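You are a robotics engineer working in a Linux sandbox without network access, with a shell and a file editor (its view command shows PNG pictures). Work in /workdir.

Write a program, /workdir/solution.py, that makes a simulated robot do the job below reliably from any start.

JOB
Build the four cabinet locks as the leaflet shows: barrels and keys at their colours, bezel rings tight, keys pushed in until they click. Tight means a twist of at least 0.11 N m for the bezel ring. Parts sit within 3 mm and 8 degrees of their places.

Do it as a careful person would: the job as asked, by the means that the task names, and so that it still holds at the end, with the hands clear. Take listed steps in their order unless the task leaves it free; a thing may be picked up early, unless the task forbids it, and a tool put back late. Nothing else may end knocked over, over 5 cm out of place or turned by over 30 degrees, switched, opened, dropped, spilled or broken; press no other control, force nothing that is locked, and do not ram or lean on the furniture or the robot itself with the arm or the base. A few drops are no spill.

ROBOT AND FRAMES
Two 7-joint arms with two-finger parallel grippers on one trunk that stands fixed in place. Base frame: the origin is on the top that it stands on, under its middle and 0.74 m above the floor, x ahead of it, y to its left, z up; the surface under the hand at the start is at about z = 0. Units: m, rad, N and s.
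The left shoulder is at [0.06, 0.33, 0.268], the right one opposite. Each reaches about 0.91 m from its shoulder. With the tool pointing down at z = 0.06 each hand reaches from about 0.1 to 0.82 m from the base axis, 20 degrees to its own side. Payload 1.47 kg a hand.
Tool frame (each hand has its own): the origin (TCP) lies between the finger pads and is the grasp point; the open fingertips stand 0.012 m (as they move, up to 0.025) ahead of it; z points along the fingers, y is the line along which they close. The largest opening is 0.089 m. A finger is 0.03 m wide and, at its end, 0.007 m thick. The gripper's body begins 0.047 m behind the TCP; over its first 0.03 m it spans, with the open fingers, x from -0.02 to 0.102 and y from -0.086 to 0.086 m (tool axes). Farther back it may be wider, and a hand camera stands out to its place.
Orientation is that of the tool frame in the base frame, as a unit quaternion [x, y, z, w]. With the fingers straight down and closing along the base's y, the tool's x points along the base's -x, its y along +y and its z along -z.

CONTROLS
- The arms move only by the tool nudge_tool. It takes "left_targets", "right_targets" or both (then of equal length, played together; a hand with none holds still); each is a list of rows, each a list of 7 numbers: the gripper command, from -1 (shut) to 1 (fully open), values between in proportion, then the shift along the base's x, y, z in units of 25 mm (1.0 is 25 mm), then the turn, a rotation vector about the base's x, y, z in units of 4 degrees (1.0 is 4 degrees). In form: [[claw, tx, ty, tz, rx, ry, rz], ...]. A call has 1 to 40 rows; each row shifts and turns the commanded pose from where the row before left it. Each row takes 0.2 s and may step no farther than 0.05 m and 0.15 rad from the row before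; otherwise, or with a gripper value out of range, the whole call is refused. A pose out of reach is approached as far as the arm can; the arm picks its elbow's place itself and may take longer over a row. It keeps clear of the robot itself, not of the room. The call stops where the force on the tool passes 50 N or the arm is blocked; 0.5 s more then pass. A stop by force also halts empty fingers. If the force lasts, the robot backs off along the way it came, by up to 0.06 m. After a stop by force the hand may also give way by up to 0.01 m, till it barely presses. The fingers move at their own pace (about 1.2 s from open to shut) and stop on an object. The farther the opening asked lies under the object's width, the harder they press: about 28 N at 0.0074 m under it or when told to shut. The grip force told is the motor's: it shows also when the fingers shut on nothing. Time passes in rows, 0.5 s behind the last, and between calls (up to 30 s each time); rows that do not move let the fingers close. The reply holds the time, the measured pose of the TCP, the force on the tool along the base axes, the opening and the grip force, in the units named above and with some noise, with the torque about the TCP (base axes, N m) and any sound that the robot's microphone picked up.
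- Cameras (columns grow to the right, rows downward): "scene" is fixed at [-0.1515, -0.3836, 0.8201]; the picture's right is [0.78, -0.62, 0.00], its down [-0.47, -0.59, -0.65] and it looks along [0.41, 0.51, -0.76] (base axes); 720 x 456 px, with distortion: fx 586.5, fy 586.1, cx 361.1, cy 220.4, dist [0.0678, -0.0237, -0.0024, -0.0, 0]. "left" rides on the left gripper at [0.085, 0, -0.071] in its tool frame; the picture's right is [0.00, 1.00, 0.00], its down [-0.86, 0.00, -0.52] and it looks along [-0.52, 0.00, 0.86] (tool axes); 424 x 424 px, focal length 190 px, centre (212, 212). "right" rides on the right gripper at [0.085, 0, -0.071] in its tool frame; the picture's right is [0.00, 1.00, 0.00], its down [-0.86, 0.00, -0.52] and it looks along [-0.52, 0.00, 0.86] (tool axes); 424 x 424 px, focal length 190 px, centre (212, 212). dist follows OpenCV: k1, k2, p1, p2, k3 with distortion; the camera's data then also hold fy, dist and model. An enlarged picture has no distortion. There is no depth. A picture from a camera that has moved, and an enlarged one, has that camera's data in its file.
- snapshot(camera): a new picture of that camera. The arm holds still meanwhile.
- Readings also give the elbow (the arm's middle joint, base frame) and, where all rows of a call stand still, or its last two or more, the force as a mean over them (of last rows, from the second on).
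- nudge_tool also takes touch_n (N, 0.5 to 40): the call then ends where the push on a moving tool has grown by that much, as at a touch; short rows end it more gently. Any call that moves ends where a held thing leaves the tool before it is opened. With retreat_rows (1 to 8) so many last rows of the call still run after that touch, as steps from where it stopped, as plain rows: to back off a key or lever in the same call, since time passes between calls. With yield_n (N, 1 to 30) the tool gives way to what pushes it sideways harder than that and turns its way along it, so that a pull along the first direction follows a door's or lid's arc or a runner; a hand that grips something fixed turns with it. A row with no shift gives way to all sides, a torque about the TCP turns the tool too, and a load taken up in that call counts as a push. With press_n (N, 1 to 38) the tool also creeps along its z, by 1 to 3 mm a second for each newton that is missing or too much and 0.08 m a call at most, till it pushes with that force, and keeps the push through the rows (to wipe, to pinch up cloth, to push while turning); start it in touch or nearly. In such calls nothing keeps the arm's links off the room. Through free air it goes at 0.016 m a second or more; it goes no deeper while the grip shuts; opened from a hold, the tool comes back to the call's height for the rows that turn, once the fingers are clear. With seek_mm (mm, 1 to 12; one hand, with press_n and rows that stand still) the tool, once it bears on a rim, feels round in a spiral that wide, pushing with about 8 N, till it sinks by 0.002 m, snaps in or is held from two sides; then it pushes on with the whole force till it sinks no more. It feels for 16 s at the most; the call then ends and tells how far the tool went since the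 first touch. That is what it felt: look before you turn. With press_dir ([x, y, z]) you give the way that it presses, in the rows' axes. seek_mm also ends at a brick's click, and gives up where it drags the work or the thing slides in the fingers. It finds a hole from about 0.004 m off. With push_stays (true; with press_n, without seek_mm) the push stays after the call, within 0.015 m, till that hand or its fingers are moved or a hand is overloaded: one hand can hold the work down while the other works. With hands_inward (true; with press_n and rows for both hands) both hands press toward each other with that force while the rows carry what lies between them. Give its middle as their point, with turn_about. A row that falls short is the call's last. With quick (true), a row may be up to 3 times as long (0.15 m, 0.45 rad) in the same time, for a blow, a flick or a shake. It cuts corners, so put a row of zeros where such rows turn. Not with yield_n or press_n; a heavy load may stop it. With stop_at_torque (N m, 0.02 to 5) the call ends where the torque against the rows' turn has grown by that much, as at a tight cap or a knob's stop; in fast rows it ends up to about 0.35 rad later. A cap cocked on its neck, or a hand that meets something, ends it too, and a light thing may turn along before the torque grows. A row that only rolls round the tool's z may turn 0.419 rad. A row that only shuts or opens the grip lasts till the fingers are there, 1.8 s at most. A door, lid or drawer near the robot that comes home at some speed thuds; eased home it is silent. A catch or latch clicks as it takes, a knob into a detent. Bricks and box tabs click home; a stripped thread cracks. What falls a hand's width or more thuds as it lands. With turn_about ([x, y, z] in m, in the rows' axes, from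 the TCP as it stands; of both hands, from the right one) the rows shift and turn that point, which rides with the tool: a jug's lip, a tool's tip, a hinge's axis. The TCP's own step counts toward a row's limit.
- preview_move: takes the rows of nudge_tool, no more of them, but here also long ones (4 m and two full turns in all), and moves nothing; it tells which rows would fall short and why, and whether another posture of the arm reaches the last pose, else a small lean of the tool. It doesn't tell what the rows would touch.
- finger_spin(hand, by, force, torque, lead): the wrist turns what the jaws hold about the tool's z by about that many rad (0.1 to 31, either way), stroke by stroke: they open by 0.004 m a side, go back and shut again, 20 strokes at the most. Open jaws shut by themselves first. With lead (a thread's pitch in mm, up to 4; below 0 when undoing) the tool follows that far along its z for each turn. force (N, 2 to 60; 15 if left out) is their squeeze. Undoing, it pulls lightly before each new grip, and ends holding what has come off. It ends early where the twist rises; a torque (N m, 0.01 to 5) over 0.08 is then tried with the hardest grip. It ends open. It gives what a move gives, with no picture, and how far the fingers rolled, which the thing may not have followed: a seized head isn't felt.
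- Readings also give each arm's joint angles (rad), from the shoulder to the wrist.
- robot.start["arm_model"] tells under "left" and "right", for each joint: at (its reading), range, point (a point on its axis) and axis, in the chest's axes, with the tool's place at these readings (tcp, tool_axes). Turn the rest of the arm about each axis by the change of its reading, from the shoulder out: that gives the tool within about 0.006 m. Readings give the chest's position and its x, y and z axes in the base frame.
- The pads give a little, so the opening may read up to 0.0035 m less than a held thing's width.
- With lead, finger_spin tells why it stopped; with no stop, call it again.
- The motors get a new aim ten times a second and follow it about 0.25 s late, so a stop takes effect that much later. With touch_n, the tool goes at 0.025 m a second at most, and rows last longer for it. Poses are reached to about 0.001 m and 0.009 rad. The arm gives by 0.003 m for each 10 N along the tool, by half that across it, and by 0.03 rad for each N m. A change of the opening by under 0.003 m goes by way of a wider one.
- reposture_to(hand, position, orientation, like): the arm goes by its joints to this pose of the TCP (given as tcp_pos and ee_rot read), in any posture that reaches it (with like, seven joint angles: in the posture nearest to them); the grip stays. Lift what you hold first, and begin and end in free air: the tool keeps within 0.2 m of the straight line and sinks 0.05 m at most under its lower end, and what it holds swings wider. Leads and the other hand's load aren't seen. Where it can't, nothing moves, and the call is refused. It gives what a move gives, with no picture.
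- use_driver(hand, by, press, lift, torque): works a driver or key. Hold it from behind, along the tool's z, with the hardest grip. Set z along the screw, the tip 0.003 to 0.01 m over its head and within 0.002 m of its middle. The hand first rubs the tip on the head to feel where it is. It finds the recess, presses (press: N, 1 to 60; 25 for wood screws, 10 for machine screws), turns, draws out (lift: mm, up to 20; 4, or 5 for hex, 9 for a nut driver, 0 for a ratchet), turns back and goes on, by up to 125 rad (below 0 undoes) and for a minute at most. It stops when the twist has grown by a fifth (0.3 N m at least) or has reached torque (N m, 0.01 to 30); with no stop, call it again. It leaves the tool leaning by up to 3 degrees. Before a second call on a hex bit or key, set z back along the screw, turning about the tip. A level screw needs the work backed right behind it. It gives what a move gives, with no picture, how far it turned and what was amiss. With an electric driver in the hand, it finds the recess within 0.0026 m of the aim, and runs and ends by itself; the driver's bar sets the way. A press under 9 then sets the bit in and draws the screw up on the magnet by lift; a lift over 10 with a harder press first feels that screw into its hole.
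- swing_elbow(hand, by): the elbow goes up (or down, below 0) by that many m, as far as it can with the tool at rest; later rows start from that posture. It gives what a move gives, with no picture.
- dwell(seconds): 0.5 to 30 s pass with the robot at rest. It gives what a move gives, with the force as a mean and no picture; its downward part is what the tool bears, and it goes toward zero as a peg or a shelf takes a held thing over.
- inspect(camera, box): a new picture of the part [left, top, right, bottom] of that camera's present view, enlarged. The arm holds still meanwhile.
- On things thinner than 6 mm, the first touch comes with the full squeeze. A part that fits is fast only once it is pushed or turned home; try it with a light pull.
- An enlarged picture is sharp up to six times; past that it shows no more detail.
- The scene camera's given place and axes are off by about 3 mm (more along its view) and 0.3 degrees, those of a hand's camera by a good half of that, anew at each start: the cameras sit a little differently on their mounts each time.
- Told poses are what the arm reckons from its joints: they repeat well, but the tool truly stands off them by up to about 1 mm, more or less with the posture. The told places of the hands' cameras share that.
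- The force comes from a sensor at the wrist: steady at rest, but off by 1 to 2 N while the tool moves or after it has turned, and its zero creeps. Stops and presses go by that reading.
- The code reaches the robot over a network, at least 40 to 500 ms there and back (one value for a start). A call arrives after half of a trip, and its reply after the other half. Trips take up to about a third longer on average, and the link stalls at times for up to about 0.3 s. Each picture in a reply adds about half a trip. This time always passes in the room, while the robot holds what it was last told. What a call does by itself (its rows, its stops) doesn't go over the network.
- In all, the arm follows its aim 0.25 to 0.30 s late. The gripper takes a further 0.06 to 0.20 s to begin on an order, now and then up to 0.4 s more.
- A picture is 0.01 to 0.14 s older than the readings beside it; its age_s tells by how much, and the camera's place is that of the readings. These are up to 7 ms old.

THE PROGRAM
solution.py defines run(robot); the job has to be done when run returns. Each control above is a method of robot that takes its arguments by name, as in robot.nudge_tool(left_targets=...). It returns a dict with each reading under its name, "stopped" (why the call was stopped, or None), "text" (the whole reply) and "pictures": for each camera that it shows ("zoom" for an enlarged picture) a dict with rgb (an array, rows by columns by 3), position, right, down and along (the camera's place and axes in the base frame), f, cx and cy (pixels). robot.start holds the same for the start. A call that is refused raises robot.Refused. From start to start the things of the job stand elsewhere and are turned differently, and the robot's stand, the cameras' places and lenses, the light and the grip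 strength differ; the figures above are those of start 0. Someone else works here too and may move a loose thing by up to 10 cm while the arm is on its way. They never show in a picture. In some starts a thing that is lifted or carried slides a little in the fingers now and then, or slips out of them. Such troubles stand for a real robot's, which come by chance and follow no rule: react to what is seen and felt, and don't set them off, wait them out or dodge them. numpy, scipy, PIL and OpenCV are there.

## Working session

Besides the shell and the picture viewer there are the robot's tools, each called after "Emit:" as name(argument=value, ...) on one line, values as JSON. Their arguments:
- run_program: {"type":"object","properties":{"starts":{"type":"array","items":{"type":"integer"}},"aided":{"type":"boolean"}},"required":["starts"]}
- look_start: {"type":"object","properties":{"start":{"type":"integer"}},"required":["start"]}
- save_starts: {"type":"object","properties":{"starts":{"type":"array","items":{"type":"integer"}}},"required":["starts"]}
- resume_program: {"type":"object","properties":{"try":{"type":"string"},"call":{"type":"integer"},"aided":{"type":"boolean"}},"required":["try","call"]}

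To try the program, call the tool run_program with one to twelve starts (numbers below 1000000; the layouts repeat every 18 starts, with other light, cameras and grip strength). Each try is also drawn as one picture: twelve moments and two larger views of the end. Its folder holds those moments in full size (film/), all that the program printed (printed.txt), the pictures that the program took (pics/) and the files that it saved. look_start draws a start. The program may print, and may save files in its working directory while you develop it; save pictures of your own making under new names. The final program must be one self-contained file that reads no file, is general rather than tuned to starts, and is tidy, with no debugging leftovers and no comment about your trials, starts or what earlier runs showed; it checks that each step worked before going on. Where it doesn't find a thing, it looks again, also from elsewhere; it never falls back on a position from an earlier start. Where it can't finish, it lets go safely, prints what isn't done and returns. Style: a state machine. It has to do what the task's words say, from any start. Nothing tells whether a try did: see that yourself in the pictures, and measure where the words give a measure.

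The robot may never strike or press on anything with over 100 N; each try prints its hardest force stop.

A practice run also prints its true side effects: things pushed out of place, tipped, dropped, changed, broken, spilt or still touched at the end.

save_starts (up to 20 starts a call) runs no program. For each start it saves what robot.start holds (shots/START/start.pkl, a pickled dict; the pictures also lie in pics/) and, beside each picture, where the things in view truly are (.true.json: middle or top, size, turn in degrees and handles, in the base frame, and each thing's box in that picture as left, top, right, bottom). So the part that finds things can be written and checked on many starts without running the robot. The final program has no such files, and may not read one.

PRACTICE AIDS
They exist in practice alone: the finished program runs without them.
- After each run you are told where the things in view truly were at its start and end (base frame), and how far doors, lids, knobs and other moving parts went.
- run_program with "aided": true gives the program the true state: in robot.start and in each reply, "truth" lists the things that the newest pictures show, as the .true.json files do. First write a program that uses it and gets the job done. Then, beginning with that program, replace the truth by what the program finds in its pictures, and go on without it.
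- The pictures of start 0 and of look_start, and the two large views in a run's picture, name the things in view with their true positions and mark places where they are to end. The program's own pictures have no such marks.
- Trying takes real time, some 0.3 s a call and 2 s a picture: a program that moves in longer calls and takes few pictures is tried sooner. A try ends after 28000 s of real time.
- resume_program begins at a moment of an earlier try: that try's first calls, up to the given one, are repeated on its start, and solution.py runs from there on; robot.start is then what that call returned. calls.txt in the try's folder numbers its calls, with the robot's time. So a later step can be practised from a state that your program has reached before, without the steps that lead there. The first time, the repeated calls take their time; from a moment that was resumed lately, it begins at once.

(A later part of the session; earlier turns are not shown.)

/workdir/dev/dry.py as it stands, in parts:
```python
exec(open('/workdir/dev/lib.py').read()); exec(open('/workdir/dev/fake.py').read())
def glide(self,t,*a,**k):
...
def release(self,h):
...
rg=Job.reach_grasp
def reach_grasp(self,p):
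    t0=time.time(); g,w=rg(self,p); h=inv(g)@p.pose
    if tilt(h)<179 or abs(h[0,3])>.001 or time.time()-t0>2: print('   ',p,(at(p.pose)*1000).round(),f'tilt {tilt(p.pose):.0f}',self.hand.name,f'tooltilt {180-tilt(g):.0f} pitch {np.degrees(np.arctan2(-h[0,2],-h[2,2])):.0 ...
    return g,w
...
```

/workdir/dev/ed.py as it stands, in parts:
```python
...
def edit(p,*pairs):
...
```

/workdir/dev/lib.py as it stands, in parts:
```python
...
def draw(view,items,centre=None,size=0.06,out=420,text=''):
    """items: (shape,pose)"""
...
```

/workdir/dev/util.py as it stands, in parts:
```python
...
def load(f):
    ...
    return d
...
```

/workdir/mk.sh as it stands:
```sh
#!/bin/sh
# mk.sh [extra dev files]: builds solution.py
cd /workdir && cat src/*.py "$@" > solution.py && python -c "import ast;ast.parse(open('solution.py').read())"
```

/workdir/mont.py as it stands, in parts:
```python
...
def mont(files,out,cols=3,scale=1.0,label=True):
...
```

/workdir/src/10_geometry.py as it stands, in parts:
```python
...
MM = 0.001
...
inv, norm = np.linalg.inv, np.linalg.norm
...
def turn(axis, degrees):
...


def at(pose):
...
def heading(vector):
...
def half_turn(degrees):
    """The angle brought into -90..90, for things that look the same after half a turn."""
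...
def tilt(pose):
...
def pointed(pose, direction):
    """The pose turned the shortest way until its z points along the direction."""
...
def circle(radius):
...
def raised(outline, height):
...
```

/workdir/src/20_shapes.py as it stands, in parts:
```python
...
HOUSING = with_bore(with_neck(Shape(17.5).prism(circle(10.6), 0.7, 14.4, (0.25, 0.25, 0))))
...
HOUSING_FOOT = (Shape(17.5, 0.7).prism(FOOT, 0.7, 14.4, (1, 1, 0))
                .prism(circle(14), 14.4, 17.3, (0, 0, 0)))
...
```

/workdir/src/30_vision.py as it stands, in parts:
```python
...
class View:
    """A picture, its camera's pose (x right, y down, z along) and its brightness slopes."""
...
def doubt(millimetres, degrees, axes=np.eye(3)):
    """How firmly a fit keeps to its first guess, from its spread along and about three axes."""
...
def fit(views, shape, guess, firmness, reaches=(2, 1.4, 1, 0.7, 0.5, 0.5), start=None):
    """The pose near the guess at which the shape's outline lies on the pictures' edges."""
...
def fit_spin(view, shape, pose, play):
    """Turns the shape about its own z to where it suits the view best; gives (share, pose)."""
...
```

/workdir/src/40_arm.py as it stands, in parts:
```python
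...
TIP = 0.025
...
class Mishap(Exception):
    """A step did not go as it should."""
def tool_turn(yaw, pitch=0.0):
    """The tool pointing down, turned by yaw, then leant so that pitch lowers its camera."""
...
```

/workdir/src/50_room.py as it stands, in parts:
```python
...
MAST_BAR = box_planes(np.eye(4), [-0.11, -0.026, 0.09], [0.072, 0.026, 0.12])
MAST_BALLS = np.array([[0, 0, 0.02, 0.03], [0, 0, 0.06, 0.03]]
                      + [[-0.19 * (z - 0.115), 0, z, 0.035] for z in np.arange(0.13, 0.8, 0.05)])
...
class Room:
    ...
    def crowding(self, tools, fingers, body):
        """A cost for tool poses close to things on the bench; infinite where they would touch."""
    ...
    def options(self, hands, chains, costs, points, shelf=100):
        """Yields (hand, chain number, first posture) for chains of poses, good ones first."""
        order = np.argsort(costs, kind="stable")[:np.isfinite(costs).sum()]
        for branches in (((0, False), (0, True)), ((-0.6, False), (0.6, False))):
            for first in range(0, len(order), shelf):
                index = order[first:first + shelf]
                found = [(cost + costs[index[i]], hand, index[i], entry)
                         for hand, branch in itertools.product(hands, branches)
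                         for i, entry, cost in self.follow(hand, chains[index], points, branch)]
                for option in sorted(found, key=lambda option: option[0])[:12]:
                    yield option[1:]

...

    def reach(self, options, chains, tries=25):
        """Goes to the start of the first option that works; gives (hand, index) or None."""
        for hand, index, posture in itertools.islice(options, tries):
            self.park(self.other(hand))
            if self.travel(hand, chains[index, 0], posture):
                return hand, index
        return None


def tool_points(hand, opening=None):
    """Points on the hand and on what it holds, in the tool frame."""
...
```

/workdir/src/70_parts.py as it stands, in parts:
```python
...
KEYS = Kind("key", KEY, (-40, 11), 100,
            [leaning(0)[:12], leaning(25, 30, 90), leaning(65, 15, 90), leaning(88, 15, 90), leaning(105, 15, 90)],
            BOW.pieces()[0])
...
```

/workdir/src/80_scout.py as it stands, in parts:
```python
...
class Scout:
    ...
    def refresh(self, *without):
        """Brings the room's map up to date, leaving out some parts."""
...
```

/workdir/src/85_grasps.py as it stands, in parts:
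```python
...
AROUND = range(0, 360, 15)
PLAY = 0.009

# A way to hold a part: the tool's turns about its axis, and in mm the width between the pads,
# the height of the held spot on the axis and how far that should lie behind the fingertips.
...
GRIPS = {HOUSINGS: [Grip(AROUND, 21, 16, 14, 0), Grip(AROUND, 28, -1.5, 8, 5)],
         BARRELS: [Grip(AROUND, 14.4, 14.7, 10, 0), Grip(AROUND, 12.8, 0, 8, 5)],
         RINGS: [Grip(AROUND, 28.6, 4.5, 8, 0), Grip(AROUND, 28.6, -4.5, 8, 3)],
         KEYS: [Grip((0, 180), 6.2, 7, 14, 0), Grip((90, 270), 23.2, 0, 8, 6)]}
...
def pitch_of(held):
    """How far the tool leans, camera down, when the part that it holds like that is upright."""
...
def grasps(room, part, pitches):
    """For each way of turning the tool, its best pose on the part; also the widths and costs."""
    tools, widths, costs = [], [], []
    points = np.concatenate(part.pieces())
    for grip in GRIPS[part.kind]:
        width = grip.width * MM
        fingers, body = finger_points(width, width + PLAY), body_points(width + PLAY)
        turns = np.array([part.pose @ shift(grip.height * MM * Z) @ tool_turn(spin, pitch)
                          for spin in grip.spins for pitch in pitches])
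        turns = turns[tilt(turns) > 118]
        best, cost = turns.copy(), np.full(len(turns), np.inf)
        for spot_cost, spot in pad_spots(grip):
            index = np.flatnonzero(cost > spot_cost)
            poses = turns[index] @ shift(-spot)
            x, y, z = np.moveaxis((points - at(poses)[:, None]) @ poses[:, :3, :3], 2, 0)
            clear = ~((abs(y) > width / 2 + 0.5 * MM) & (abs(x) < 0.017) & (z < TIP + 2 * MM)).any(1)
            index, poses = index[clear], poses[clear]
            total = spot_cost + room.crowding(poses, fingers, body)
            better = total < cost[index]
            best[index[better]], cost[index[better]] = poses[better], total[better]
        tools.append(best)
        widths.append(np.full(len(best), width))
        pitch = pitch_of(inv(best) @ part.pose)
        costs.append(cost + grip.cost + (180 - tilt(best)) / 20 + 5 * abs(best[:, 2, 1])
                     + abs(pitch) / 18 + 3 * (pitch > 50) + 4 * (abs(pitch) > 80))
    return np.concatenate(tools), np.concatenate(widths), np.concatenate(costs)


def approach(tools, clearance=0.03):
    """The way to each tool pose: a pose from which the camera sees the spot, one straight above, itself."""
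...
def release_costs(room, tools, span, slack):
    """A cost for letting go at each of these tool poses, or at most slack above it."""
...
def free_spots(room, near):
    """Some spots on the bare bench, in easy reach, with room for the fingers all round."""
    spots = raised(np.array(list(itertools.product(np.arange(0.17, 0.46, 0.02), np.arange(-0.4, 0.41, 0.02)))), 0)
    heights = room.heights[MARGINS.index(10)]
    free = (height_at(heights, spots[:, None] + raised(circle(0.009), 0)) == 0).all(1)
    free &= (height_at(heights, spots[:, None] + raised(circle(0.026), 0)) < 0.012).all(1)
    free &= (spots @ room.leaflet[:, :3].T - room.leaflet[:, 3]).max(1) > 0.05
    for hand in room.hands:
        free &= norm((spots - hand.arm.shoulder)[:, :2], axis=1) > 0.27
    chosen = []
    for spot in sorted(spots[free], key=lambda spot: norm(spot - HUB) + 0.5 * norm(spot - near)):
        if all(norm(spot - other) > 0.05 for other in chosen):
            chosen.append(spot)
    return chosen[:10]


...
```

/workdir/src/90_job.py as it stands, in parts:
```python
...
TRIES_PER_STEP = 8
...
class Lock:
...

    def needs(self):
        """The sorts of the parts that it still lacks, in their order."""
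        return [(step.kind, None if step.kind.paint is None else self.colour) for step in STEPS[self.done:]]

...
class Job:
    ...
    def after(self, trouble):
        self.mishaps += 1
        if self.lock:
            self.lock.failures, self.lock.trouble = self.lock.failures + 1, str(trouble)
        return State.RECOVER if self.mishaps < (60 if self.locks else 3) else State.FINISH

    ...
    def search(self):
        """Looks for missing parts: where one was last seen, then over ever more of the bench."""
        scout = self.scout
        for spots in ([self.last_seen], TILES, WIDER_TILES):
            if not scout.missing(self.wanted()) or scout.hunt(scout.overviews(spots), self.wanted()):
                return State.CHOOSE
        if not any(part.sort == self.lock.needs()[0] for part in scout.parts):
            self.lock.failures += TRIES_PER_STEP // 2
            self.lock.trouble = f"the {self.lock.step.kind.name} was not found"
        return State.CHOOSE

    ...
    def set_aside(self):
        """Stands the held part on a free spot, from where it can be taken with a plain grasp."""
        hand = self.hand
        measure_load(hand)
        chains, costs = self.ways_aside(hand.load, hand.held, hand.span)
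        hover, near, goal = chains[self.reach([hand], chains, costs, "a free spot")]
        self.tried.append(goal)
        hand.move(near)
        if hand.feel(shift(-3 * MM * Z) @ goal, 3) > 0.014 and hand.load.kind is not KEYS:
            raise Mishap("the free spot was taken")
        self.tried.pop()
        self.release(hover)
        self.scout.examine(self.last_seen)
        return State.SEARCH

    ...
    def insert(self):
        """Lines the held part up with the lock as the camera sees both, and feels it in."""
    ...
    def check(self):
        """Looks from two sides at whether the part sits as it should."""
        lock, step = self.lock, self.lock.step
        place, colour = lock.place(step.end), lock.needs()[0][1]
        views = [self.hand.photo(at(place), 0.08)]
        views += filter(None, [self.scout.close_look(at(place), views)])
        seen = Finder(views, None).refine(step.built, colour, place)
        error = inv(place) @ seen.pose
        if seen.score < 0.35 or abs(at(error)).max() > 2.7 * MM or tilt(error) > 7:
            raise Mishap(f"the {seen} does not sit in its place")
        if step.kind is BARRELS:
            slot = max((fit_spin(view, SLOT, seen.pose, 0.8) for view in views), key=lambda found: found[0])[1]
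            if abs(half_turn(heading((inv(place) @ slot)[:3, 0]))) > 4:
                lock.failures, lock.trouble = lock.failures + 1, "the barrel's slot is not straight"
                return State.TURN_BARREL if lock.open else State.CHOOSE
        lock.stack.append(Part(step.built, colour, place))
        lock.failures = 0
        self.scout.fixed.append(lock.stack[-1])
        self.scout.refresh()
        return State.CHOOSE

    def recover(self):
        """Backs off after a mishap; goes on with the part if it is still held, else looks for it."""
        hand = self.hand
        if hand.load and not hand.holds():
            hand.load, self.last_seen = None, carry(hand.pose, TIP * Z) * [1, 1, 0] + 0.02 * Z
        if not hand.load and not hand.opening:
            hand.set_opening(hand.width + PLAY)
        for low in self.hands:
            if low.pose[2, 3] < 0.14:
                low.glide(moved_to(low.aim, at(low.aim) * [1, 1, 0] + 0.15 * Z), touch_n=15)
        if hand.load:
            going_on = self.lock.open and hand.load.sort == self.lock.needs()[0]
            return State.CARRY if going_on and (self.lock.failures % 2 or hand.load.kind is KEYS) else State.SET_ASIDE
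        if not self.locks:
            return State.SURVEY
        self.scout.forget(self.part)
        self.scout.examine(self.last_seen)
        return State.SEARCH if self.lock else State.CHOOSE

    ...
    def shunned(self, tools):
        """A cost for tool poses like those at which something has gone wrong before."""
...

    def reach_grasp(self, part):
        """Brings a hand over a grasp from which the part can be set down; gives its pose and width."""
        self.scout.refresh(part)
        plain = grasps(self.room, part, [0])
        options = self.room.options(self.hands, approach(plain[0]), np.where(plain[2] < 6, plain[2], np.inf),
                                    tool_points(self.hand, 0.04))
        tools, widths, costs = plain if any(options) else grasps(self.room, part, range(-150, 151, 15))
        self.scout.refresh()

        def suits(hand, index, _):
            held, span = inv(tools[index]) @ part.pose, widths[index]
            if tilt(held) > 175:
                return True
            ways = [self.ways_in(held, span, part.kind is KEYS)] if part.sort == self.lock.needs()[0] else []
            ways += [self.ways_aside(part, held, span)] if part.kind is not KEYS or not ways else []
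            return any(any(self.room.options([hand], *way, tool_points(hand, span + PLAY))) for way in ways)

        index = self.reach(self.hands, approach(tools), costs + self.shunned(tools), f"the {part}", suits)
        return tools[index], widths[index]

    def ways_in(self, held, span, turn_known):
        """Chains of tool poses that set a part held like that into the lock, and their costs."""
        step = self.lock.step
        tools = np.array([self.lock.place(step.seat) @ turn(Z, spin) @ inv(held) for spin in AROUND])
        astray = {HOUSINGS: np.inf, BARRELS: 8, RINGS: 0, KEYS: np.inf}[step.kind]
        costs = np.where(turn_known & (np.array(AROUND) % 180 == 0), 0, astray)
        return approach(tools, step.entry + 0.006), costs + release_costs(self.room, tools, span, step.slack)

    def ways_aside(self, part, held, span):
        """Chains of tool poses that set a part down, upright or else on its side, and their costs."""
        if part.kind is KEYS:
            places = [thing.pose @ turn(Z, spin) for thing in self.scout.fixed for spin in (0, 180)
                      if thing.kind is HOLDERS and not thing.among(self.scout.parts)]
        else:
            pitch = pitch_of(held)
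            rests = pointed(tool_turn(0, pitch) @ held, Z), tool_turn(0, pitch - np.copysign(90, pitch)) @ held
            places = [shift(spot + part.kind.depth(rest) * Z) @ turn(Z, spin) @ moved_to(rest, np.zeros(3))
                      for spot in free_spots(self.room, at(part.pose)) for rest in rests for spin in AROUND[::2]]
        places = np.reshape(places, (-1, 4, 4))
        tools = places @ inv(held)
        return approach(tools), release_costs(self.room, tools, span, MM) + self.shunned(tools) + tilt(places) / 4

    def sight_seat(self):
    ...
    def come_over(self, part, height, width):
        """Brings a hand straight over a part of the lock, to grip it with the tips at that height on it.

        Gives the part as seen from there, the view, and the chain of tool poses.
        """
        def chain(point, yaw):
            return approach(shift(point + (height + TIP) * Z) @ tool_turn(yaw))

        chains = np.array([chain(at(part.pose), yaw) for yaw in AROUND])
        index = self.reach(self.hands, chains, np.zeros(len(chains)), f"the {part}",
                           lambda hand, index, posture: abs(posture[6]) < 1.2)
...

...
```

```bash
cd /workdir && python - <<'EOF'
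import sys; sys.path.insert(0,'/workdir/dev'); from ed import edit
edit('50',("key=lambda option: option[0])[:12]:","key=lambda option: option[0]):"),
 ("[[0, 0, 0.02, 0.03], [0, 0, 0.06, 0.03]]","[[0, 0, 0.03, 0.025], [0, 0, 0.07, 0.025]]"))
edit('85',("3 * (pitch > 50) + 4 * (abs(pitch) > 80))","3 * (pitch > 35) + 3 * (abs(pitch) > 65))"))
edit('90',('    def reach_grasp','    def ways_in','''    def reach_grasp(self, part):
        """Brings a hand over a grasp, if possible one from which the part can be stood up.

        Gives the grasp's pose and width.
        """
        room, opening = self.room, GRIPS[part.kind][0].width * MM + PLAY
        self.scout.refresh(part)
        tools, widths, costs = grasps(room, part, [0])
        costs = np.where(costs + self.shunned(tools) < 6, costs, np.inf)
        if not any(room.options(self.hands, approach(tools), costs, tool_points(self.hand, opening))):
            tools, widths, costs = grasps(room, part, range(-150, 151, 15))
        self.scout.refresh()
        helds, verdicts = inv(tools) @ part.pose, {}

        def stands(hand, index, _):
            held, span = helds[index], widths[index]
            grasp = (hand, span, round(pitch_of(held)), *at(held).round(3))
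            if grasp not in verdicts:
                ways = [self.ways_in(held, span, part.kind is KEYS)] if part.sort == self.lock.needs()[0] else []
                ways += [self.ways_aside(part, held, span, [0])] if part.kind is not KEYS or not ways else []
                verdicts[grasp] = any(any(room.options([hand], *way, tool_points(hand, span))) for way in ways)
            return verdicts[grasp]

        index = self.reach(self.hands, approach(tools), costs + self.shunned(tools), opening, f"the {part}", stands)
        return tools[index], widths[index]

'''),
('    def reach(self','    def reach_grasp','''    def reach(self, hands, chains, costs, opening, what, preferred=None):
        """Brings one of the hands to the start of one of the chains of poses; gives its number."""
        options = functools.partial(self.room.options, hands, chains, costs, tool_points(hands[0], opening))
        reached = preferred and self.room.reach((option for option in options() if preferred(*option)), chains)
        reached = reached or self.room.reach(options(), chains)
        if not reached:
            raise Mishap(f"no hand can reach {what}")
        self.hand = reached[0]
        return reached[1]

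'''),
('chains, costs, "a free spot")','chains, costs, hand.span + PLAY, "a free spot")'),
('np.zeros(len(chains)), f"the {part}"','np.zeros(len(chains)), width + PLAY, f"the {part}"'),
('self.ways_aside(hand.load, hand.held, hand.span)','self.ways_aside(hand.load, hand.held, hand.span, [0, 90])'),
('''    def ways_aside(self, part, held, span):
        """Chains of tool poses that set a part down, upright or else on its side, and their costs."""''','''    def ways_aside(self, part, held, span, tilts):
        """Chains of tool poses that set a part down with one of these tilts, and their costs."""'''),
('''            rests = pointed(tool_turn(0, pitch) @ held, Z), tool_turn(0, pitch - np.copysign(90, pitch)) @ held
''','''            rests = [turn(Y, np.copysign(lean, pitch)) @ pointed(tool_turn(0, pitch) @ held, Z) for lean in tilts]
'''),
('''        self.release(hover)
        self.scout.examine''','''        self.release(hover)
        self.lock.fail("its part could not be brought into place", 0.5)
        self.scout.examine'''),
('''    def needs(self):''','''    def fail(self, trouble, weight=1.0):
        self.failures, self.trouble = self.failures + weight, trouble

    def needs(self):'''),
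("self.lock.failures, self.lock.trouble = self.lock.failures + 1, str(trouble)","self.lock.fail(str(trouble))"),
('''            self.lock.failures += TRIES_PER_STEP // 2
            self.lock.trouble = f"the {self.lock.step.kind.name} was not found"''','''            self.lock.fail(f"the {self.lock.step.kind.name} was not found", TRIES_PER_STEP / 2)'''),
('''lock.failures, lock.trouble = lock.failures + 1, "the barrel's slot is not straight"''','''lock.fail("the barrel's slot is not straight")'''),
("self.lock.failures % 2 or","int(self.lock.failures) % 2 or"))
EOF
export OMP_NUM_THREADS=1 OPENBLAS_NUM_THREADS=1; (timeout 100 python dev/dry.py 2 4 5  > /tmp/o1 2>&1 & timeout 100 python dev/dry.py 9 12 > /tmp/o2 2>&1; wait; head -30 /tmp/o1 /tmp/o2)
```

```text
==> /tmp/o1 <==
2
    housing [327.   1.  14.] tilt 100 left tooltilt 10 pitch -90 [-22.    0.   18.5] 0.021 3.5s
    aside housing [330.   0.  14.]
    housing [330.   0.  14.] tilt 90 left tooltilt 15 pitch -75 [-21.5   0.   22.6] 0.021 0.8s
    aside housing [330.  60.  14.]
    housing [330.  60.  14.] tilt 90 right tooltilt 60 pitch 30 [ 2.   0.  32.4] 0.021 0.9s
    green key [ 195. -216.   48.] tilt 0 left tooltilt 15 pitch 15 [ 1.8  0.  17.8] 0.006200000000000001 0.3s
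   [4, 4, 4, 4] 46 moves 14s
4
    aside housing [170.  60.  17.]
    green barrel [ 465. -230.    7.] tilt 86 left tooltilt 4 pitch 90 [14.7  0.  20. ] 0.014400000000000001 0.9s
    aside green barrel [ 410. -140.    7.]
    green barrel [ 410. -140.    7.] tilt 90 left tooltilt 0 pitch -90 [-14.7   0.   20. ] 0.014400000000000001 1.6s
    aside green barrel [ 410. -140.    7.]
    green barrel [ 410. -140.    7.] tilt 90 left tooltilt 45 pitch 45 [ 0.4  0.  32.4] 0.014400000000000001 1.1s
    bezel ring [200. 212.  11.] tilt 20 left tooltilt 20 pitch -0 [-6.  0. 23.] 0.0286 0.3s
   [4, 4, 4, 4] 51 moves 13s
5
    aside blue barrel [370. -80.  17.]
    housing [107. 195.  17.] tilt 0 right tooltilt 15 pitch 15 [ 4.1  0.  30.5] 0.021 0.8s
    bezel ring [250. 241.  15.] tilt 0 left tooltilt 15 pitch 15 [ 1.2 -0.  24.3] 0.0286 0.8s
   [4, 4, 4, 4] 48 moves 9s

==> /tmp/o2 <==
9
    housing [262.  89.  16.] tilt 73 right tooltilt 43 pitch 30 [-2.   0.  32.4] 0.021 1.0s
    aside housing [230. -60.  17.]
    bezel ring [157. 225.   7.] tilt 0 right tooltilt 15 pitch 15 [ 1.2  0.  24.3] 0.0286 0.8s
    bezel ring [264. 315.   7.] tilt 0 left tooltilt 15 pitch 15 [ 1.2 -0.  24.3] 0.0286 0.8s
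   [4, 4, 4, 4] 49 moves 11s
12
    housing [78. 15. 17.] tilt 0 left tooltilt 30 pitch 30 [-0.7 -0.  15.7] 0.028 1.2s
    aside housing [230. -60.  17.]
    housing [ 77. 217.  17.] tilt 0 left tooltilt 30 pitch 30 [14.  -0.  28.9] 0.021 0.8s
    blue barrel [ 318. -153.    6.] tilt 89 left tooltilt 1 pitch -90 [ 6.  0. 22.] 0.0128 1.2s
    aside blue barrel [ 370. -100.    7.]
    blue barrel [ 370. -100.    7.] tilt 90 left tooltilt 30 pitch -60 [ 0.3  0.  27.4] 0.014400000000000001 0.7s
    aside blue barrel [430. -40.  17.]
   [4, 4, 4, 4] 48 moves 12s
```

```bash
cd /workdir && python - <<'EOF'
import sys; sys.path.insert(0,'/workdir/dev'); from ed import edit
edit('85',("            total = spot_cost + room.crowding(poses, fingers, body)\n",'''            past_foot = ((inv(part.pose) @ poses)[:, 2] @ TIP_CORNERS.T).min(1) < part.kind.foot
            total = spot_cost + room.crowding(poses, fingers, body) + 5 * past_foot
'''),("PLAY = 0.009\n","PLAY = 0.009\nTIP_CORNERS = np.array([[-0.015, 0, TIP, 1], [0.015, 0, TIP, 1]])\n"),
("raised(circle(0.009), 0)","raised(circle(0.014), 0)"))
edit('90',("        return approach(tools), release_costs(self.room, tools, span, MM) + self.shunned(tools) + tilt(places) / 4\n",
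'''        awkward = tilt(places) / 4 + 4 * places[:, 0, 2]
        return approach(tools), release_costs(self.room, tools, span, 2 * MM) + self.shunned(tools) + awkward
'''))
EOF
export OMP_NUM_THREADS=1 OPENBLAS_NUM_THREADS=1; (timeout 100 python dev/dry.py 2 4   > /tmp/o1 2>&1 & timeout 100 python dev/dry.py 9 12 > /tmp/o2 2>&1; wait; head -30 /tmp/o1 /tmp/o2); ./mk.sh dev/trace.py
```

```text
==> /tmp/o1 <==
2
    housing [327.   1.  14.] tilt 100 right tooltilt 25 pitch -75 [ 1.4  0.  19.6] 0.028 1.2s
    aside housing [ 430. -140.   17.]
    green key [ 195. -216.   48.] tilt 0 left tooltilt 15 pitch 15 [ 1.8  0.  17.8] 0.006200000000000001 0.3s
   [4, 4, 4, 4] 47 moves 10s
4
    aside housing [210. 100.  17.]
    green barrel [ 465. -230.    7.] tilt 86 left tooltilt 4 pitch 90 [14.7  0.  20. ] 0.014400000000000001 0.9s
    aside green barrel [ 410. -140.    7.]
    green barrel [ 410. -140.    7.] tilt 90 left tooltilt 30 pitch -60 [-2.7  0.  29.4] 0.014400000000000001 0.5s
    aside green barrel [430. -80.  17.]
    bezel ring [200. 212.  11.] tilt 20 left tooltilt 20 pitch -0 [-6.  0. 23.] 0.0286 0.3s
   [4, 4, 4, 4] 52 moves 12s

==> /tmp/o2 <==
9
    housing [262.  89.  16.] tilt 73 right tooltilt 43 pitch 30 [-2.   0.  32.4] 0.021 1.0s
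    aside housing [ 370. -100.   17.]
    bezel ring [157. 225.   7.] tilt 0 right tooltilt 15 pitch 15 [ 1.2  0.  24.3] 0.0286 0.8s
    bezel ring [264. 315.   7.] tilt 0 left tooltilt 15 pitch 15 [ 1.2 -0.  24.3] 0.0286 0.9s
   [4, 4, 4, 4] 48 moves 11s
12
    housing [78. 15. 17.] tilt 0 left tooltilt 30 pitch 30 [-0.7 -0.  15.7] 0.028 1.3s
    aside housing [210. -60.  17.]
    housing [ 77. 217.  17.] tilt 0 left tooltilt 30 pitch 30 [14.  -0.  28.9] 0.021 0.8s
    blue barrel [ 318. -153.    6.] tilt 89 left tooltilt 1 pitch -90 [-1.7  0.  20. ] 0.014400000000000001 1.3s
    aside blue barrel [ 210. -100.    7.]
    blue barrel [ 210. -100.    7.] tilt 90 left tooltilt 15 pitch -75 [-4.2  0.  23.8] 0.014400000000000001 0.8s
    aside blue barrel [370. -80.   7.]
    blue barrel [370. -80.   7.] tilt 90 left tooltilt 30 pitch -60 [-2.7  0.  29.4] 0.014400000000000001 0.6s
    aside blue barrel [430. -40.  17.]
   [4, 4, 4, 4] 51 moves 14s
```

Emit:
run_program(starts=[55,57], aided=true)

```text
start 55: the program ran to its end; ended at 757 s after 570 calls; force stops 0; side effects: none; picture: runs/011_start55/film.png
truly, at the start (base frame, m): lock housing middle [0.417, 0.068, 0.018], turned 27.0 degrees; red barrel middle [0.338, -0.1, 0.027], turned 165.0 degrees; lock housing middle [0.464, 0.129, 0.018], turned 78.0 degrees; yellow barrel middle [0.185, -0.163, 0.017], turned 45.0 degrees; lock housing middle [0.236, 0.061, 0.018], turned 27.0 degrees; green barrel middle [0.468, -0.075, 0.017], turned -114.0 degrees; lock housing middle [0.396, 0.001, 0.018], turned 43.0 degrees; blue barrel middle [0.299, -0.207, 0.025], turned -90.0 degrees; bezel ring middle [0.233, 0.332, 0.007], turned -6.0 degrees; red key middle [0.299, -0.266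, 0.033], turned -90.0 degrees; bezel ring middle [0.364, 0.262, 0.015], turned -87.0 degrees; yellow key middle [0.407, -0.266, 0.033], turned -90.0 degrees; bezel ring middle [0.314, 0.386, 0.007], turned -15.0 degrees; green key middle [0.245, -0.266, 0.033], turned -90.0 degrees; bezel ring middle [0.5, 0.278, 0.007], turned -167.0 degrees; blue key middle [0.353, -0.266, 0.033], turned -90.0 degrees
truly, at the end (base frame, m): lock housing middle [0.417, 0.068, 0.018], turned 27.0 degrees; red barrel middle [0.338, -0.1, 0.027], turned 165.0 degrees; lock housing middle [0.464, 0.129, 0.018], turned 78.0 degrees; yellow barrel middle [0.185, -0.163, 0.017], turned 45.0 degrees; lock housing middle [0.372, -0.06, 0.018], turned -78.0 degrees; green barrel middle [0.468, -0.075, 0.017], turned -114.0 degrees; lock housing middle [0.396, 0.001, 0.018], turned 43.0 degrees; blue barrel middle [0.299, -0.207, 0.025], turned -90.0 degrees; bezel ring middle [0.233, 0.332, 0.007], turned -6.0 degrees; red key middle [0.299, -0.266, 0.033], turned -90.0 degrees; bezel ring middle [0.364, 0.262, 0.015], turned -87.0 degrees; yellow key middle [0.407, -0.266, 0.033], turned -90.0 degrees; bezel ring middle [0.314, 0.386, 0.007], turned -15.0 degrees; green key middle [0.245, -0.266, 0.033], turned -90.0 degrees; bezel ring middle [0.5, 0.278, 0.007], turned -167.0 degrees; blue key middle [0.353, -0.266, 0.033], turned -90.0 degrees
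Not done: the red lock lacks its housing, barrel, bezel ring, key (its part could not be brought into place).
Not done: the yellow lock lacks its housing, barrel, bezel ring, key (its part could not be brought into place).
Not done: the green lock lacks its housing, barrel, bezel ring, key (its part could not be brought into place).
Not done: the blue lock lacks its housing, barrel, bezel ring, key (its part could not be brought into place).

start 57: the program ran to its end; ended at 810 s after 555 calls; force stops 0; side effects: none; picture: runs/011_start57/film.png
truly, at the start (base frame, m): lock housing middle [0.396, 0.059, 0.018], turned 114.0 degrees; red barrel middle [0.388, -0.101, 0.017], turned 170.0 degrees; lock housing middle [0.151, 0.093, 0.018], turned 139.0 degrees; yellow barrel middle [0.18, -0.001, 0.017], turned 39.0 degrees; lock housing middle [0.276, 0.34, 0.026], turned 61.0 degrees; green barrel middle [0.382, -0.032, 0.017], turned -77.0 degrees; lock housing middle [0.232, 0.005, 0.018], turned -139.0 degrees; blue barrel middle [0.423, -0.009, 0.017], turned 60.0 degrees; bezel ring middle [0.072, 0.098, 0.007], turned 18.0 degrees; red key middle [0.299, -0.216, 0.033], turned -90.0 degrees; bezel ring middle [0.429, 0.145, 0.007], turned -172.0 degrees; yellow key middle [0.407, -0.216, 0.033], turned -90.0 degrees; bezel ring middle [0.295, 0.26, 0.015], turned -95.0 degrees; green key middle [0.245, -0.216, 0.033], turned -90.0 degrees; bezel ring middle [0.438, 0.211, 0.011], turned -64.0 degrees; blue key middle [0.353, -0.216, 0.033], turned -90.0 degrees
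truly, at the end (base frame, m): lock housing middle [0.371, 0.019, 0.018], turned 87.0 degrees; red barrel middle [0.388, -0.101, 0.017], turned 170.0 degrees; lock housing middle [0.151, 0.093, 0.018], turned 139.0 degrees; yellow barrel middle [0.18, -0.001, 0.017], turned 39.0 degrees; lock housing middle [0.276, 0.34, 0.026], turned 61.0 degrees; green barrel middle [0.382, -0.032, 0.017], turned -77.0 degrees; lock housing middle [0.301, 0.104, 0.031], turned 1.0 degrees; blue barrel middle [0.423, -0.009, 0.017], turned 60.0 degrees; bezel ring middle [0.072, 0.098, 0.007], turned 18.0 degrees; red key middle [0.299, -0.216, 0.033], turned -90.0 degrees; bezel ring middle [0.429, 0.145, 0.007], turned -172.0 degrees; bezel ring middle [0.295, 0.26, 0.015], turned -95.0 degrees; green key middle [0.245, -0.216, 0.033], turned -90.0 degrees; bezel ring middle [0.438, 0.211, 0.011], turned -64.0 degrees; blue key middle [0.353, -0.216, 0.033], turned -90.0 degrees; cabinet lock leaflet middle [0.606, 0.049, 0.133], turned -94.0 degrees
Not done: the red lock lacks its housing, barrel, bezel ring, key (its part could not be brought into place).
Not done: the yellow lock lacks its housing, barrel, bezel ring, key (the housing is no longer in the fingers).
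Not done: the green lock lacks its housing, barrel, bezel ring, key (its part could not be brought into place).
Not done: the blue lock lacks its housing, barrel, bezel ring, key (its part could not be brought into place).
```

```bash
cd /workdir; grep -v examined runs/011_start55/trace.txt | cut -c1-170 | head -50; tail -1 runs/011_start55/trace.txt; grep -B8 -A8 MISHAP runs/011_start57/trace.txt | cut -c1-200 | head -60
```

```text
    0     0 SURVEY #0 None None
    7     9   REFUSED reposture_to it found no way there; nothing moved
   77    77   fixture [295.7, -2.2, 0.0] tilt 0.0 yaw 0.1 ['red', 'yellow', 'green', 'blue']
  103    98   note #60 bezel ring [499.1, 277.6, 6.5] tilt 0.0 yaw -123.2 0.83
  109   103   note #64 bezel ring [232.2, 331.4, 6.5] tilt 0.0 yaw -58.0 0.88
  116   109   note #68 bezel ring [313.2, 385.8, 6.5] tilt 0.0 yaw -88.6 0.89
  123   115   note #72 bezel ring [362.7, 261.5, 14.5] tilt 0.0 yaw -45.1 0.91
  135   128   note #78 yellow barrel [184.4, -162.4, 17.0] tilt 0.0 yaw -126.0 0.75
  146   137   note #82 green barrel [467.5, -74.4, 17.0] tilt 0.0 yaw -119.6 0.72
  159   148   note #86 blue key [351.9, -265.2, 48.0] tilt 0.0 yaw -0.5 0.57
  168   157   note #90 housing [395.1, 1.3, 17.5] tilt 0.0 yaw -128.6 0.75
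  180   166   note #95 yellow key [407.0, -267.0, 48.0] tilt 0.0 yaw -0.1 0.56
  189   178   note #100 housing [463.4, 128.9, 17.5] tilt 0.0 yaw -156.8 0.76
  198   185   note #104 green key [243.9, -265.3, 48.0] tilt 0.0 yaw -0.4 0.56
  208   193   note #108 red barrel [337.0, -99.6, 27.0] tilt 0.0 yaw -104.4 0.66
  220   202   note #112 red key [297.9, -265.3, 48.0] tilt 0.0 yaw -0.3 0.56
  232   211   note #116 housing [416.3, 67.7, 17.5] tilt 0.0 yaw -91.3 0.83
  248   220   note #120 blue barrel [298.8, -207.1, 25.0] tilt 0.0 yaw 140.5 0.60
  266   230   note #124 housing [235.4, 61.6, 17.5] tilt 0.0 yaw -120.2 0.78
  266   230 PICK #124 red housing
  271   235   grasp left [235.4, 61.6, 44.5] tilt 180.0 yaw 14.8 held [0.0, -0.0, 27.0] tilt 180.0 yaw 135.0 q [0.96, -0.32, 0.04, 2.73, 0.01, 0.74, 1.24]
  272   235   sight #126 housing [-0.3, 0.1, -0.0] 0.89
  275   238   feel #128 left -0.6 off [-0.0, 0.2] F [0.2, 0.2, -0.5] w 29.6
  277   240   shut 20.8 F [0.1, 0.1, 0.1]
  281   242 CARRY #131 red housing
  282   242   fit_spin 0.87 yaw -66.3
  282   242   load #132 [-0.7, -0.1, 0.0] swing 0.3 True
  288   245 INSERT #133 red housing
  289   245   fit_spin 0.43 yaw -1.8
  289   245   load #134 [0.5, -0.1, 0.3] swing 0.2 True
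  290   245   sight #135 nest [-0.3, 0.4, -0.0] 0.00
  290   245 MISHAP the red lock does not look as it was left
  290   245 RECOVER #135 red housing
  293   248 CARRY #136 red housing
  294   248   fit_spin 0.85 yaw 0.3
  294   248   load #137 [0.0, 0.0, 0.1] swing 0.1 True
  296   249 INSERT #138 red housing
  296   249   fit_spin 0.25 yaw 7.3
  296   249   load #139 [-0.1, -0.0, 0.1] swing 0.1 False
  297   249   sight #140 nest [-0.4, 0.5, -0.0] 0.00
  297   249 MISHAP the red lock does not look as it was left
  297   249 RECOVER #140 red housing
  300   252 SET_ASIDE #141 red housing
  302   252   fit_spin 0.85 yaw 0.2
  302   252   load #142 [-0.4, -0.1, -0.2] swing 0.0 True
  310   259   ! 145 nudge_tool stopped in row 17 (left hand): the force on the tool changed by as much as was asked; the commanded pose now lies on the row's line, as far
  310   259   feel #145 left 2.5 off [0.6, -0.3] F [-0.2, 0.2, 0.4] w 20.8
  321   267   note #152 housing [209.8, 39.1, 17.5] tilt 0.0 yaw -93.3 0.79
  321   267 SEARCH #152 red housing
  321   267 PICK #152 red housing
  945   757 END mishaps 28 cpu 141 MB 261 [0, 0, 0, 0]
  300   262   shut 20.9 F [0.4, -0.3, 0.0]
  304   265 CARRY #129 red housing
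  305   265   fit_spin 0.75 yaw -44.8
  305   265   load #130 [-1.0, -0.4, -0.1] swing 0.6 True
  308   267 INSERT #131 red housing
  309   267   fit_spin 0.68 yaw -1.8
  309   267   load #132 [-0.4, 0.5, 0.2] swing 0.3 True
  310   267   sight #133 nest [0.4, -0.3, -0.0] 0.00
  310   267 MISHAP the red lock does not look as it was left
  310   267 RECOVER #133 red housing
  312   270 CARRY #134 red housing
  313   270   fit_spin 0.76 yaw -2.5
  313   270   load #135 [-0.3, -0.6, 0.1] swing 0.3 True
  316   271 INSERT #136 red housing
  317   271   fit_spin 0.70 yaw -0.8
  317   271   load #137 [0.1, -0.2, 0.1] swing 0.1 True
  317   271   sight #138 nest [0.6, 0.1, -0.0] 0.00
  317   271 MISHAP the red lock does not look as it was left
  317   271 RECOVER #138 red housing
  320   274 SET_ASIDE #139 red housing
  321   274   fit_spin 0.76 yaw -0.5
  321   274   load #140 [0.2, 0.4, 0.2] swing 0.1 True
  330   281   ! 143 nudge_tool stopped in row 17 (left hand): the force on the tool changed by as much as was asked; the commanded pose now lies on the row's line, as far along as the tool got 
  330   281   feel #143 left 2.1 off [-0.4, -0.1] F [0.4, -0.2, 0.1] w 20.9
  339   290   note #150 housing [209.9, 100.2, 17.5] tilt 0.0 yaw -97.5 0.76
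  339   290   examined #150 [209.6, 99.9, 16.6]
--
  348   299   shut 21.2 F [-0.1, -0.1, 0.0]
  351   301 CARRY #158 red housing
  351   301   fit_spin 0.75 yaw -16.8
  351   301   load #159 [0.0, 0.1, 0.1] swing 0.6 True
  353   303 INSERT #160 red housing
  354   303   fit_spin 0.43 yaw 0.7
  354   303   load #161 [-0.3, -0.2, -0.1] swing 0.1 True
  355   303   sight #162 nest [0.4, -0.2, -0.0] 0.00
  355   303 MISHAP the red lock does not look as it was left
  355   303 RECOVER #162 red housing
  357   306 CARRY #163 red housing
  357   306   fit_spin 0.59 yaw 0.1
  357   306   load #164 [-0.2, 0.2, 0.0] swing 0.1 True
  359   307 INSERT #165 red housing
  359   307   fit_spin 0.44 yaw 0.7
  359   307   load #166 [-0.1, -0.0, 0.1] swing 0.3 True
  360   307   sight #167 nest [0.4, -0.1, -0.0] 0.00
  360   307 MISHAP the red lock does not look as it was left
  360   307 RECOVER #167 red housing
  362   310 SET_ASIDE #168 red housing
  363   310   fit_spin 0.68 yaw 0.6
  363   310   load #169 [-0.1, -0.0, 0.2] swing 0.0 True
  370   317   ! 172 nudge_tool stopped in row 17 (left hand): the force on the tool changed by as much as was asked; the commanded pose now lies on the row's line, as far along as the tool got 
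  370   317   feel #172 left 2.6 off [-0.2, 0.2] F [-0.1, 0.2, -0.1] w 21.2
  380   325   note #179 housing [209.5, 100.2, 17.5] tilt 0.0 yaw -135.8 0.78
  380   325   examined #179 [209.8, 100.3, 17.1]
--
  388   334   shut 21.2 F [0.3, 0.1, 0.6]
  391   337 CARRY #187 red housing
  391   337   fit_spin 0.76 yaw -24.0
  391   337   load #188 [-0.3, -0.5, 0.2] swing 0.4 True
  393   338 INSERT #189 red housing
  394   338   fit_spin 0.67 yaw 0.8
```

```bash
cd /workdir && grep -B14 -A14 "no longer" runs/011_start57/trace.txt | cut -c1-250 | head -50; grep -h "MISHAP\|  ! \|REFUSED\|landed\|posture off" runs/011*/trace.txt | cut -c13-150 | sed 's/[0-9]\+/N/g' | sort | uniq -c | sort -rn | head -20; grep -h "load #" runs/011_start57/trace.txt | awk '{print $4,$5,$6,$7,$9}' | tr -d '[],' | awk '($2*$2+$4*$4>2||$5>1.5)'
cat >> dev/lib.py <<'EOF'
def views_of(run):
    f=open(glob.glob(f'/workdir/runs/{run}*/views.pkl')[0],'rb'); out=[]
    while True:
        try: e=pickle.load(f)
        except EOFError: return out
        e['v']=View(cv2.imdecode(e.pop('jpg'),1),e['cam'],e['f'],e['c'],e['screens'],e['grey']); out.append(e)
EOF
cat > /tmp/a.py <<'EOF'
exec(open('/workdir/dev/lib.py').read())
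ims=[]
for run in('011_start55','011_start57'):
  R=[]
  for e in views_of(run):
    g=e['pose']@e['held']
    if not e['load'] or norm(at(g)-e['point'])>.01 or not e['truth']: continue
    t=min(e['truth'],key=lambda t:norm(at(g)-t['centre'])); v=e['v']
    po=fit([v],HOUSING,g,doubt((0.8,0.5,0.3),(0.5,1,1),e['pose'][:3,:3])); s,sp=fit_spin(v,HOUSING_FOOT,po,.5)
    er=half_turn(heading(sp[:3,0])-t['yaw']-90); rel=half_turn(t['yaw']+90-heading(e['pose'][:3,0])); R.append((s,er,rel))
    if abs(er)>4: ims.append(draw(v,[(HOUSING_FOOT,sp)],at(po)-[0,0,.008],.04,240,f'{s:.2f} err {er:.0f} rel {rel:.0f}'))
  R=np.array(R); print(len(R),' '.join(f'{s:.2f}:{e:.0f}@{r:.0f}' for s,e,r in R[np.argsort(R[:,0])]))
mont(ims[:24],'/tmp/m.png',6)
EOF
python /tmp/a.py
```

```text
  603   502   sight #317 housing [-0.1, -0.1, 0.0] 0.77
  606   506   feel #319 left -0.7 off [-0.3, 0.2] F [0.0, -0.3, 0.0] w 30.4
  607   508   shut 21.2 F [0.0, -0.2, 0.2]
  610   510 CARRY #322 yellow housing
  611   510   fit_spin 0.75 yaw -28.6
  611   510   load #323 [-0.5, 0.1, -0.0] swing 0.3 True
  613   511 INSERT #324 yellow housing
  614   511   fit_spin 0.75 yaw -0.7
  614   511   load #325 [-0.1, -0.0, -0.0] swing 0.1 True
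  616   511   sight #326 nest [0.5, -0.1, -0.0] 0.02
  616   511 MISHAP the yellow lock does not look as it was left
  616   511 RECOVER #326 yellow housing
  619   514   ! 327 nudge_tool stopped in row 2 (left hand): the held thing left the tool; the commanded pose is now the measured one 
  619   514 CARRY #327 yellow housing
  619   514 MISHAP the housing is no longer in the fingers
  619   514 RECOVER #327 yellow housing
  623   517   examined #330 [295.2, 75.3, 20.0]
  623   517 SEARCH #330 yellow housing
  623   517 PICK #330 green housing
  628   521   grasp left [396.1, 59.3, 44.5] tilt 180.0 yaw -108.4 held [0.0, 0.0, 27.0] tilt 180.0 yaw 15.0 q [0.76, 0.04, -0.08, 2.34, 0.0, 0.76, -1.21]
  630   523   sight #333 housing [-0.2, 0.2, 0.0] 0.80
  633   527   feel #335 left -0.6 off [0.2, -0.3] F [-0.1, 0.1, -0.4] w 29.9
  634   528   shut 20.9 F [-0.4, 0.1, 0.0]
  638   530 CARRY #338 green housing
  639   530   fit_spin 0.81 yaw 24.0
  639   530   load #339 [-0.1, -0.3, 0.2] swing 0.2 True
  641   532 INSERT #340 green housing
  642   532   fit_spin 0.64 yaw -1.4
  642   532   load #341 [-0.7, 0.3, -0.2] swing 0.1 True
     31   ! N nudge_tool stopped in row N (left hand): the force on the tool changed by as much as was asked; the commanded pose now lies on th
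     14 MISHAP the red lock does not look as it was left
     14 MISHAP the green lock does not look as it was left
     14 MISHAP the blue lock does not look as it was left
     13 MISHAP the yellow lock does not look as it was left
      1 MISHAP the housing is no longer in the fingers
      1   landed off [-N.N, N.N, -N.N]
      1   REFUSED reposture_to it found no way there; nothing moved
      1   ! N nudge_tool stopped in row N (left hand): the held thing left the tool; the commanded pose is now the measured one 
72 0.25:3@-77 0.36:4@-78 0.43:-6@-77 0.54:-14@-76 0.62:0@12 0.63:-2@6 0.63:-1@-80 0.64:2@-77 0.65:-1@-72 0.66:-3@8 0.67:0@-69 0.68:-1@-1 0.69:2@-72 0.70:-0@-80 0.71:-2@-12 0.72:3@10 0.72:4@10 0.74:0@-1 0.74:2@2 0.74:3@-72 0.74:-2@7 0.74:0@-69 0.74:1@-2 0.74:0@-2 0.74:1@2 0.75:1@-1 0.75:-1@7 0.75:1@6 0.75:-0@12 0.75:0@6 0.75:4@10 0.75:-1@-80 0.75:-1@6 0.75:-0@6 0.75:1@2 0.75:-2@-11 0.75:1@2 0.75:3@9 0.76:-1@-86 0.76:1@-2 0.76:-0@12 0.76:0@-2 0.76:-2@-12 0.76:0@7 0.76:-1@12 0.76:2@2 0.76:-0@12 0.76:3@10 0.76:2@-2 0.76:-2@-12 0.76:1@-1 0.77:-0@8 0.77:1@-1 0.78:-1@-11 0.79:-1@-80 0.80:1@-86 0.81:-5@-76 0.81:-3@-76 0.81:-0@-80 0.82:0@-72 0.84:1@-69 0.85:-0@-80 0.85:-4@-77 0.85:-4@-78 0.85:-4@-77 0.85:-4@-71 0.85:0@-86 0.86:-4@-76 0.86:-2@-78 0.86:-3@-80 0.87:-2@-80 0.87:-4@-77
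69 0.43:-0@-53 0.44:-0@-53 0.50:0@28 0.53:-2@-45 0.54:-1@-45 0.54:52@27 0.57:-20@-60 0.57:0@21 0.58:-1@27 0.59:53@23 0.59:-1@-53 0.60:-1@-48 0.61:-1@-48 0.62:1@31 0.63:-2@-45 0.63:1@30 0.63:2@21 0.64:-1@-45 0.64:-2@-53 0.64:-1@-48 0.64:-1@-48 0.65:-2@-53 0.65:2@21 0.66:-1@-76 0.66:-2@-75 0.67:-1@-58 0.67:-0@23 0.68:-0@-53 0.68:1@15 0.69:-1@-54 0.69:2@30 0.70:0@15 0.70:3@23 0.70:-0@30 0.70:0@29 0.70:2@30 0.70:-2@-53 0.71:1@27 0.71:2@30 0.71:-1@-60 0.71:-2@-45 0.71:0@28 0.72:1@27 0.73:0@29 0.73:-1@-75 0.73:1@28 0.74:0@30 0.74:1@27 0.74:-1@-58 0.75:-2@-52 0.75:-1@2 0.75:3@15 0.75:0@-68 0.75:1@21 0.75:-1@-68 0.76:-1@2 0.76:1@15 0.76:1@21 0.76:-0@2 0.76:-0@23 0.76:1@15 0.76:-2@24 0.77:1@29 0.79:-2@-75 0.81:-2@-75 0.81:0@-48 0.84:-0@-58 0.84:-2@-53 0.86:-1@-59
```

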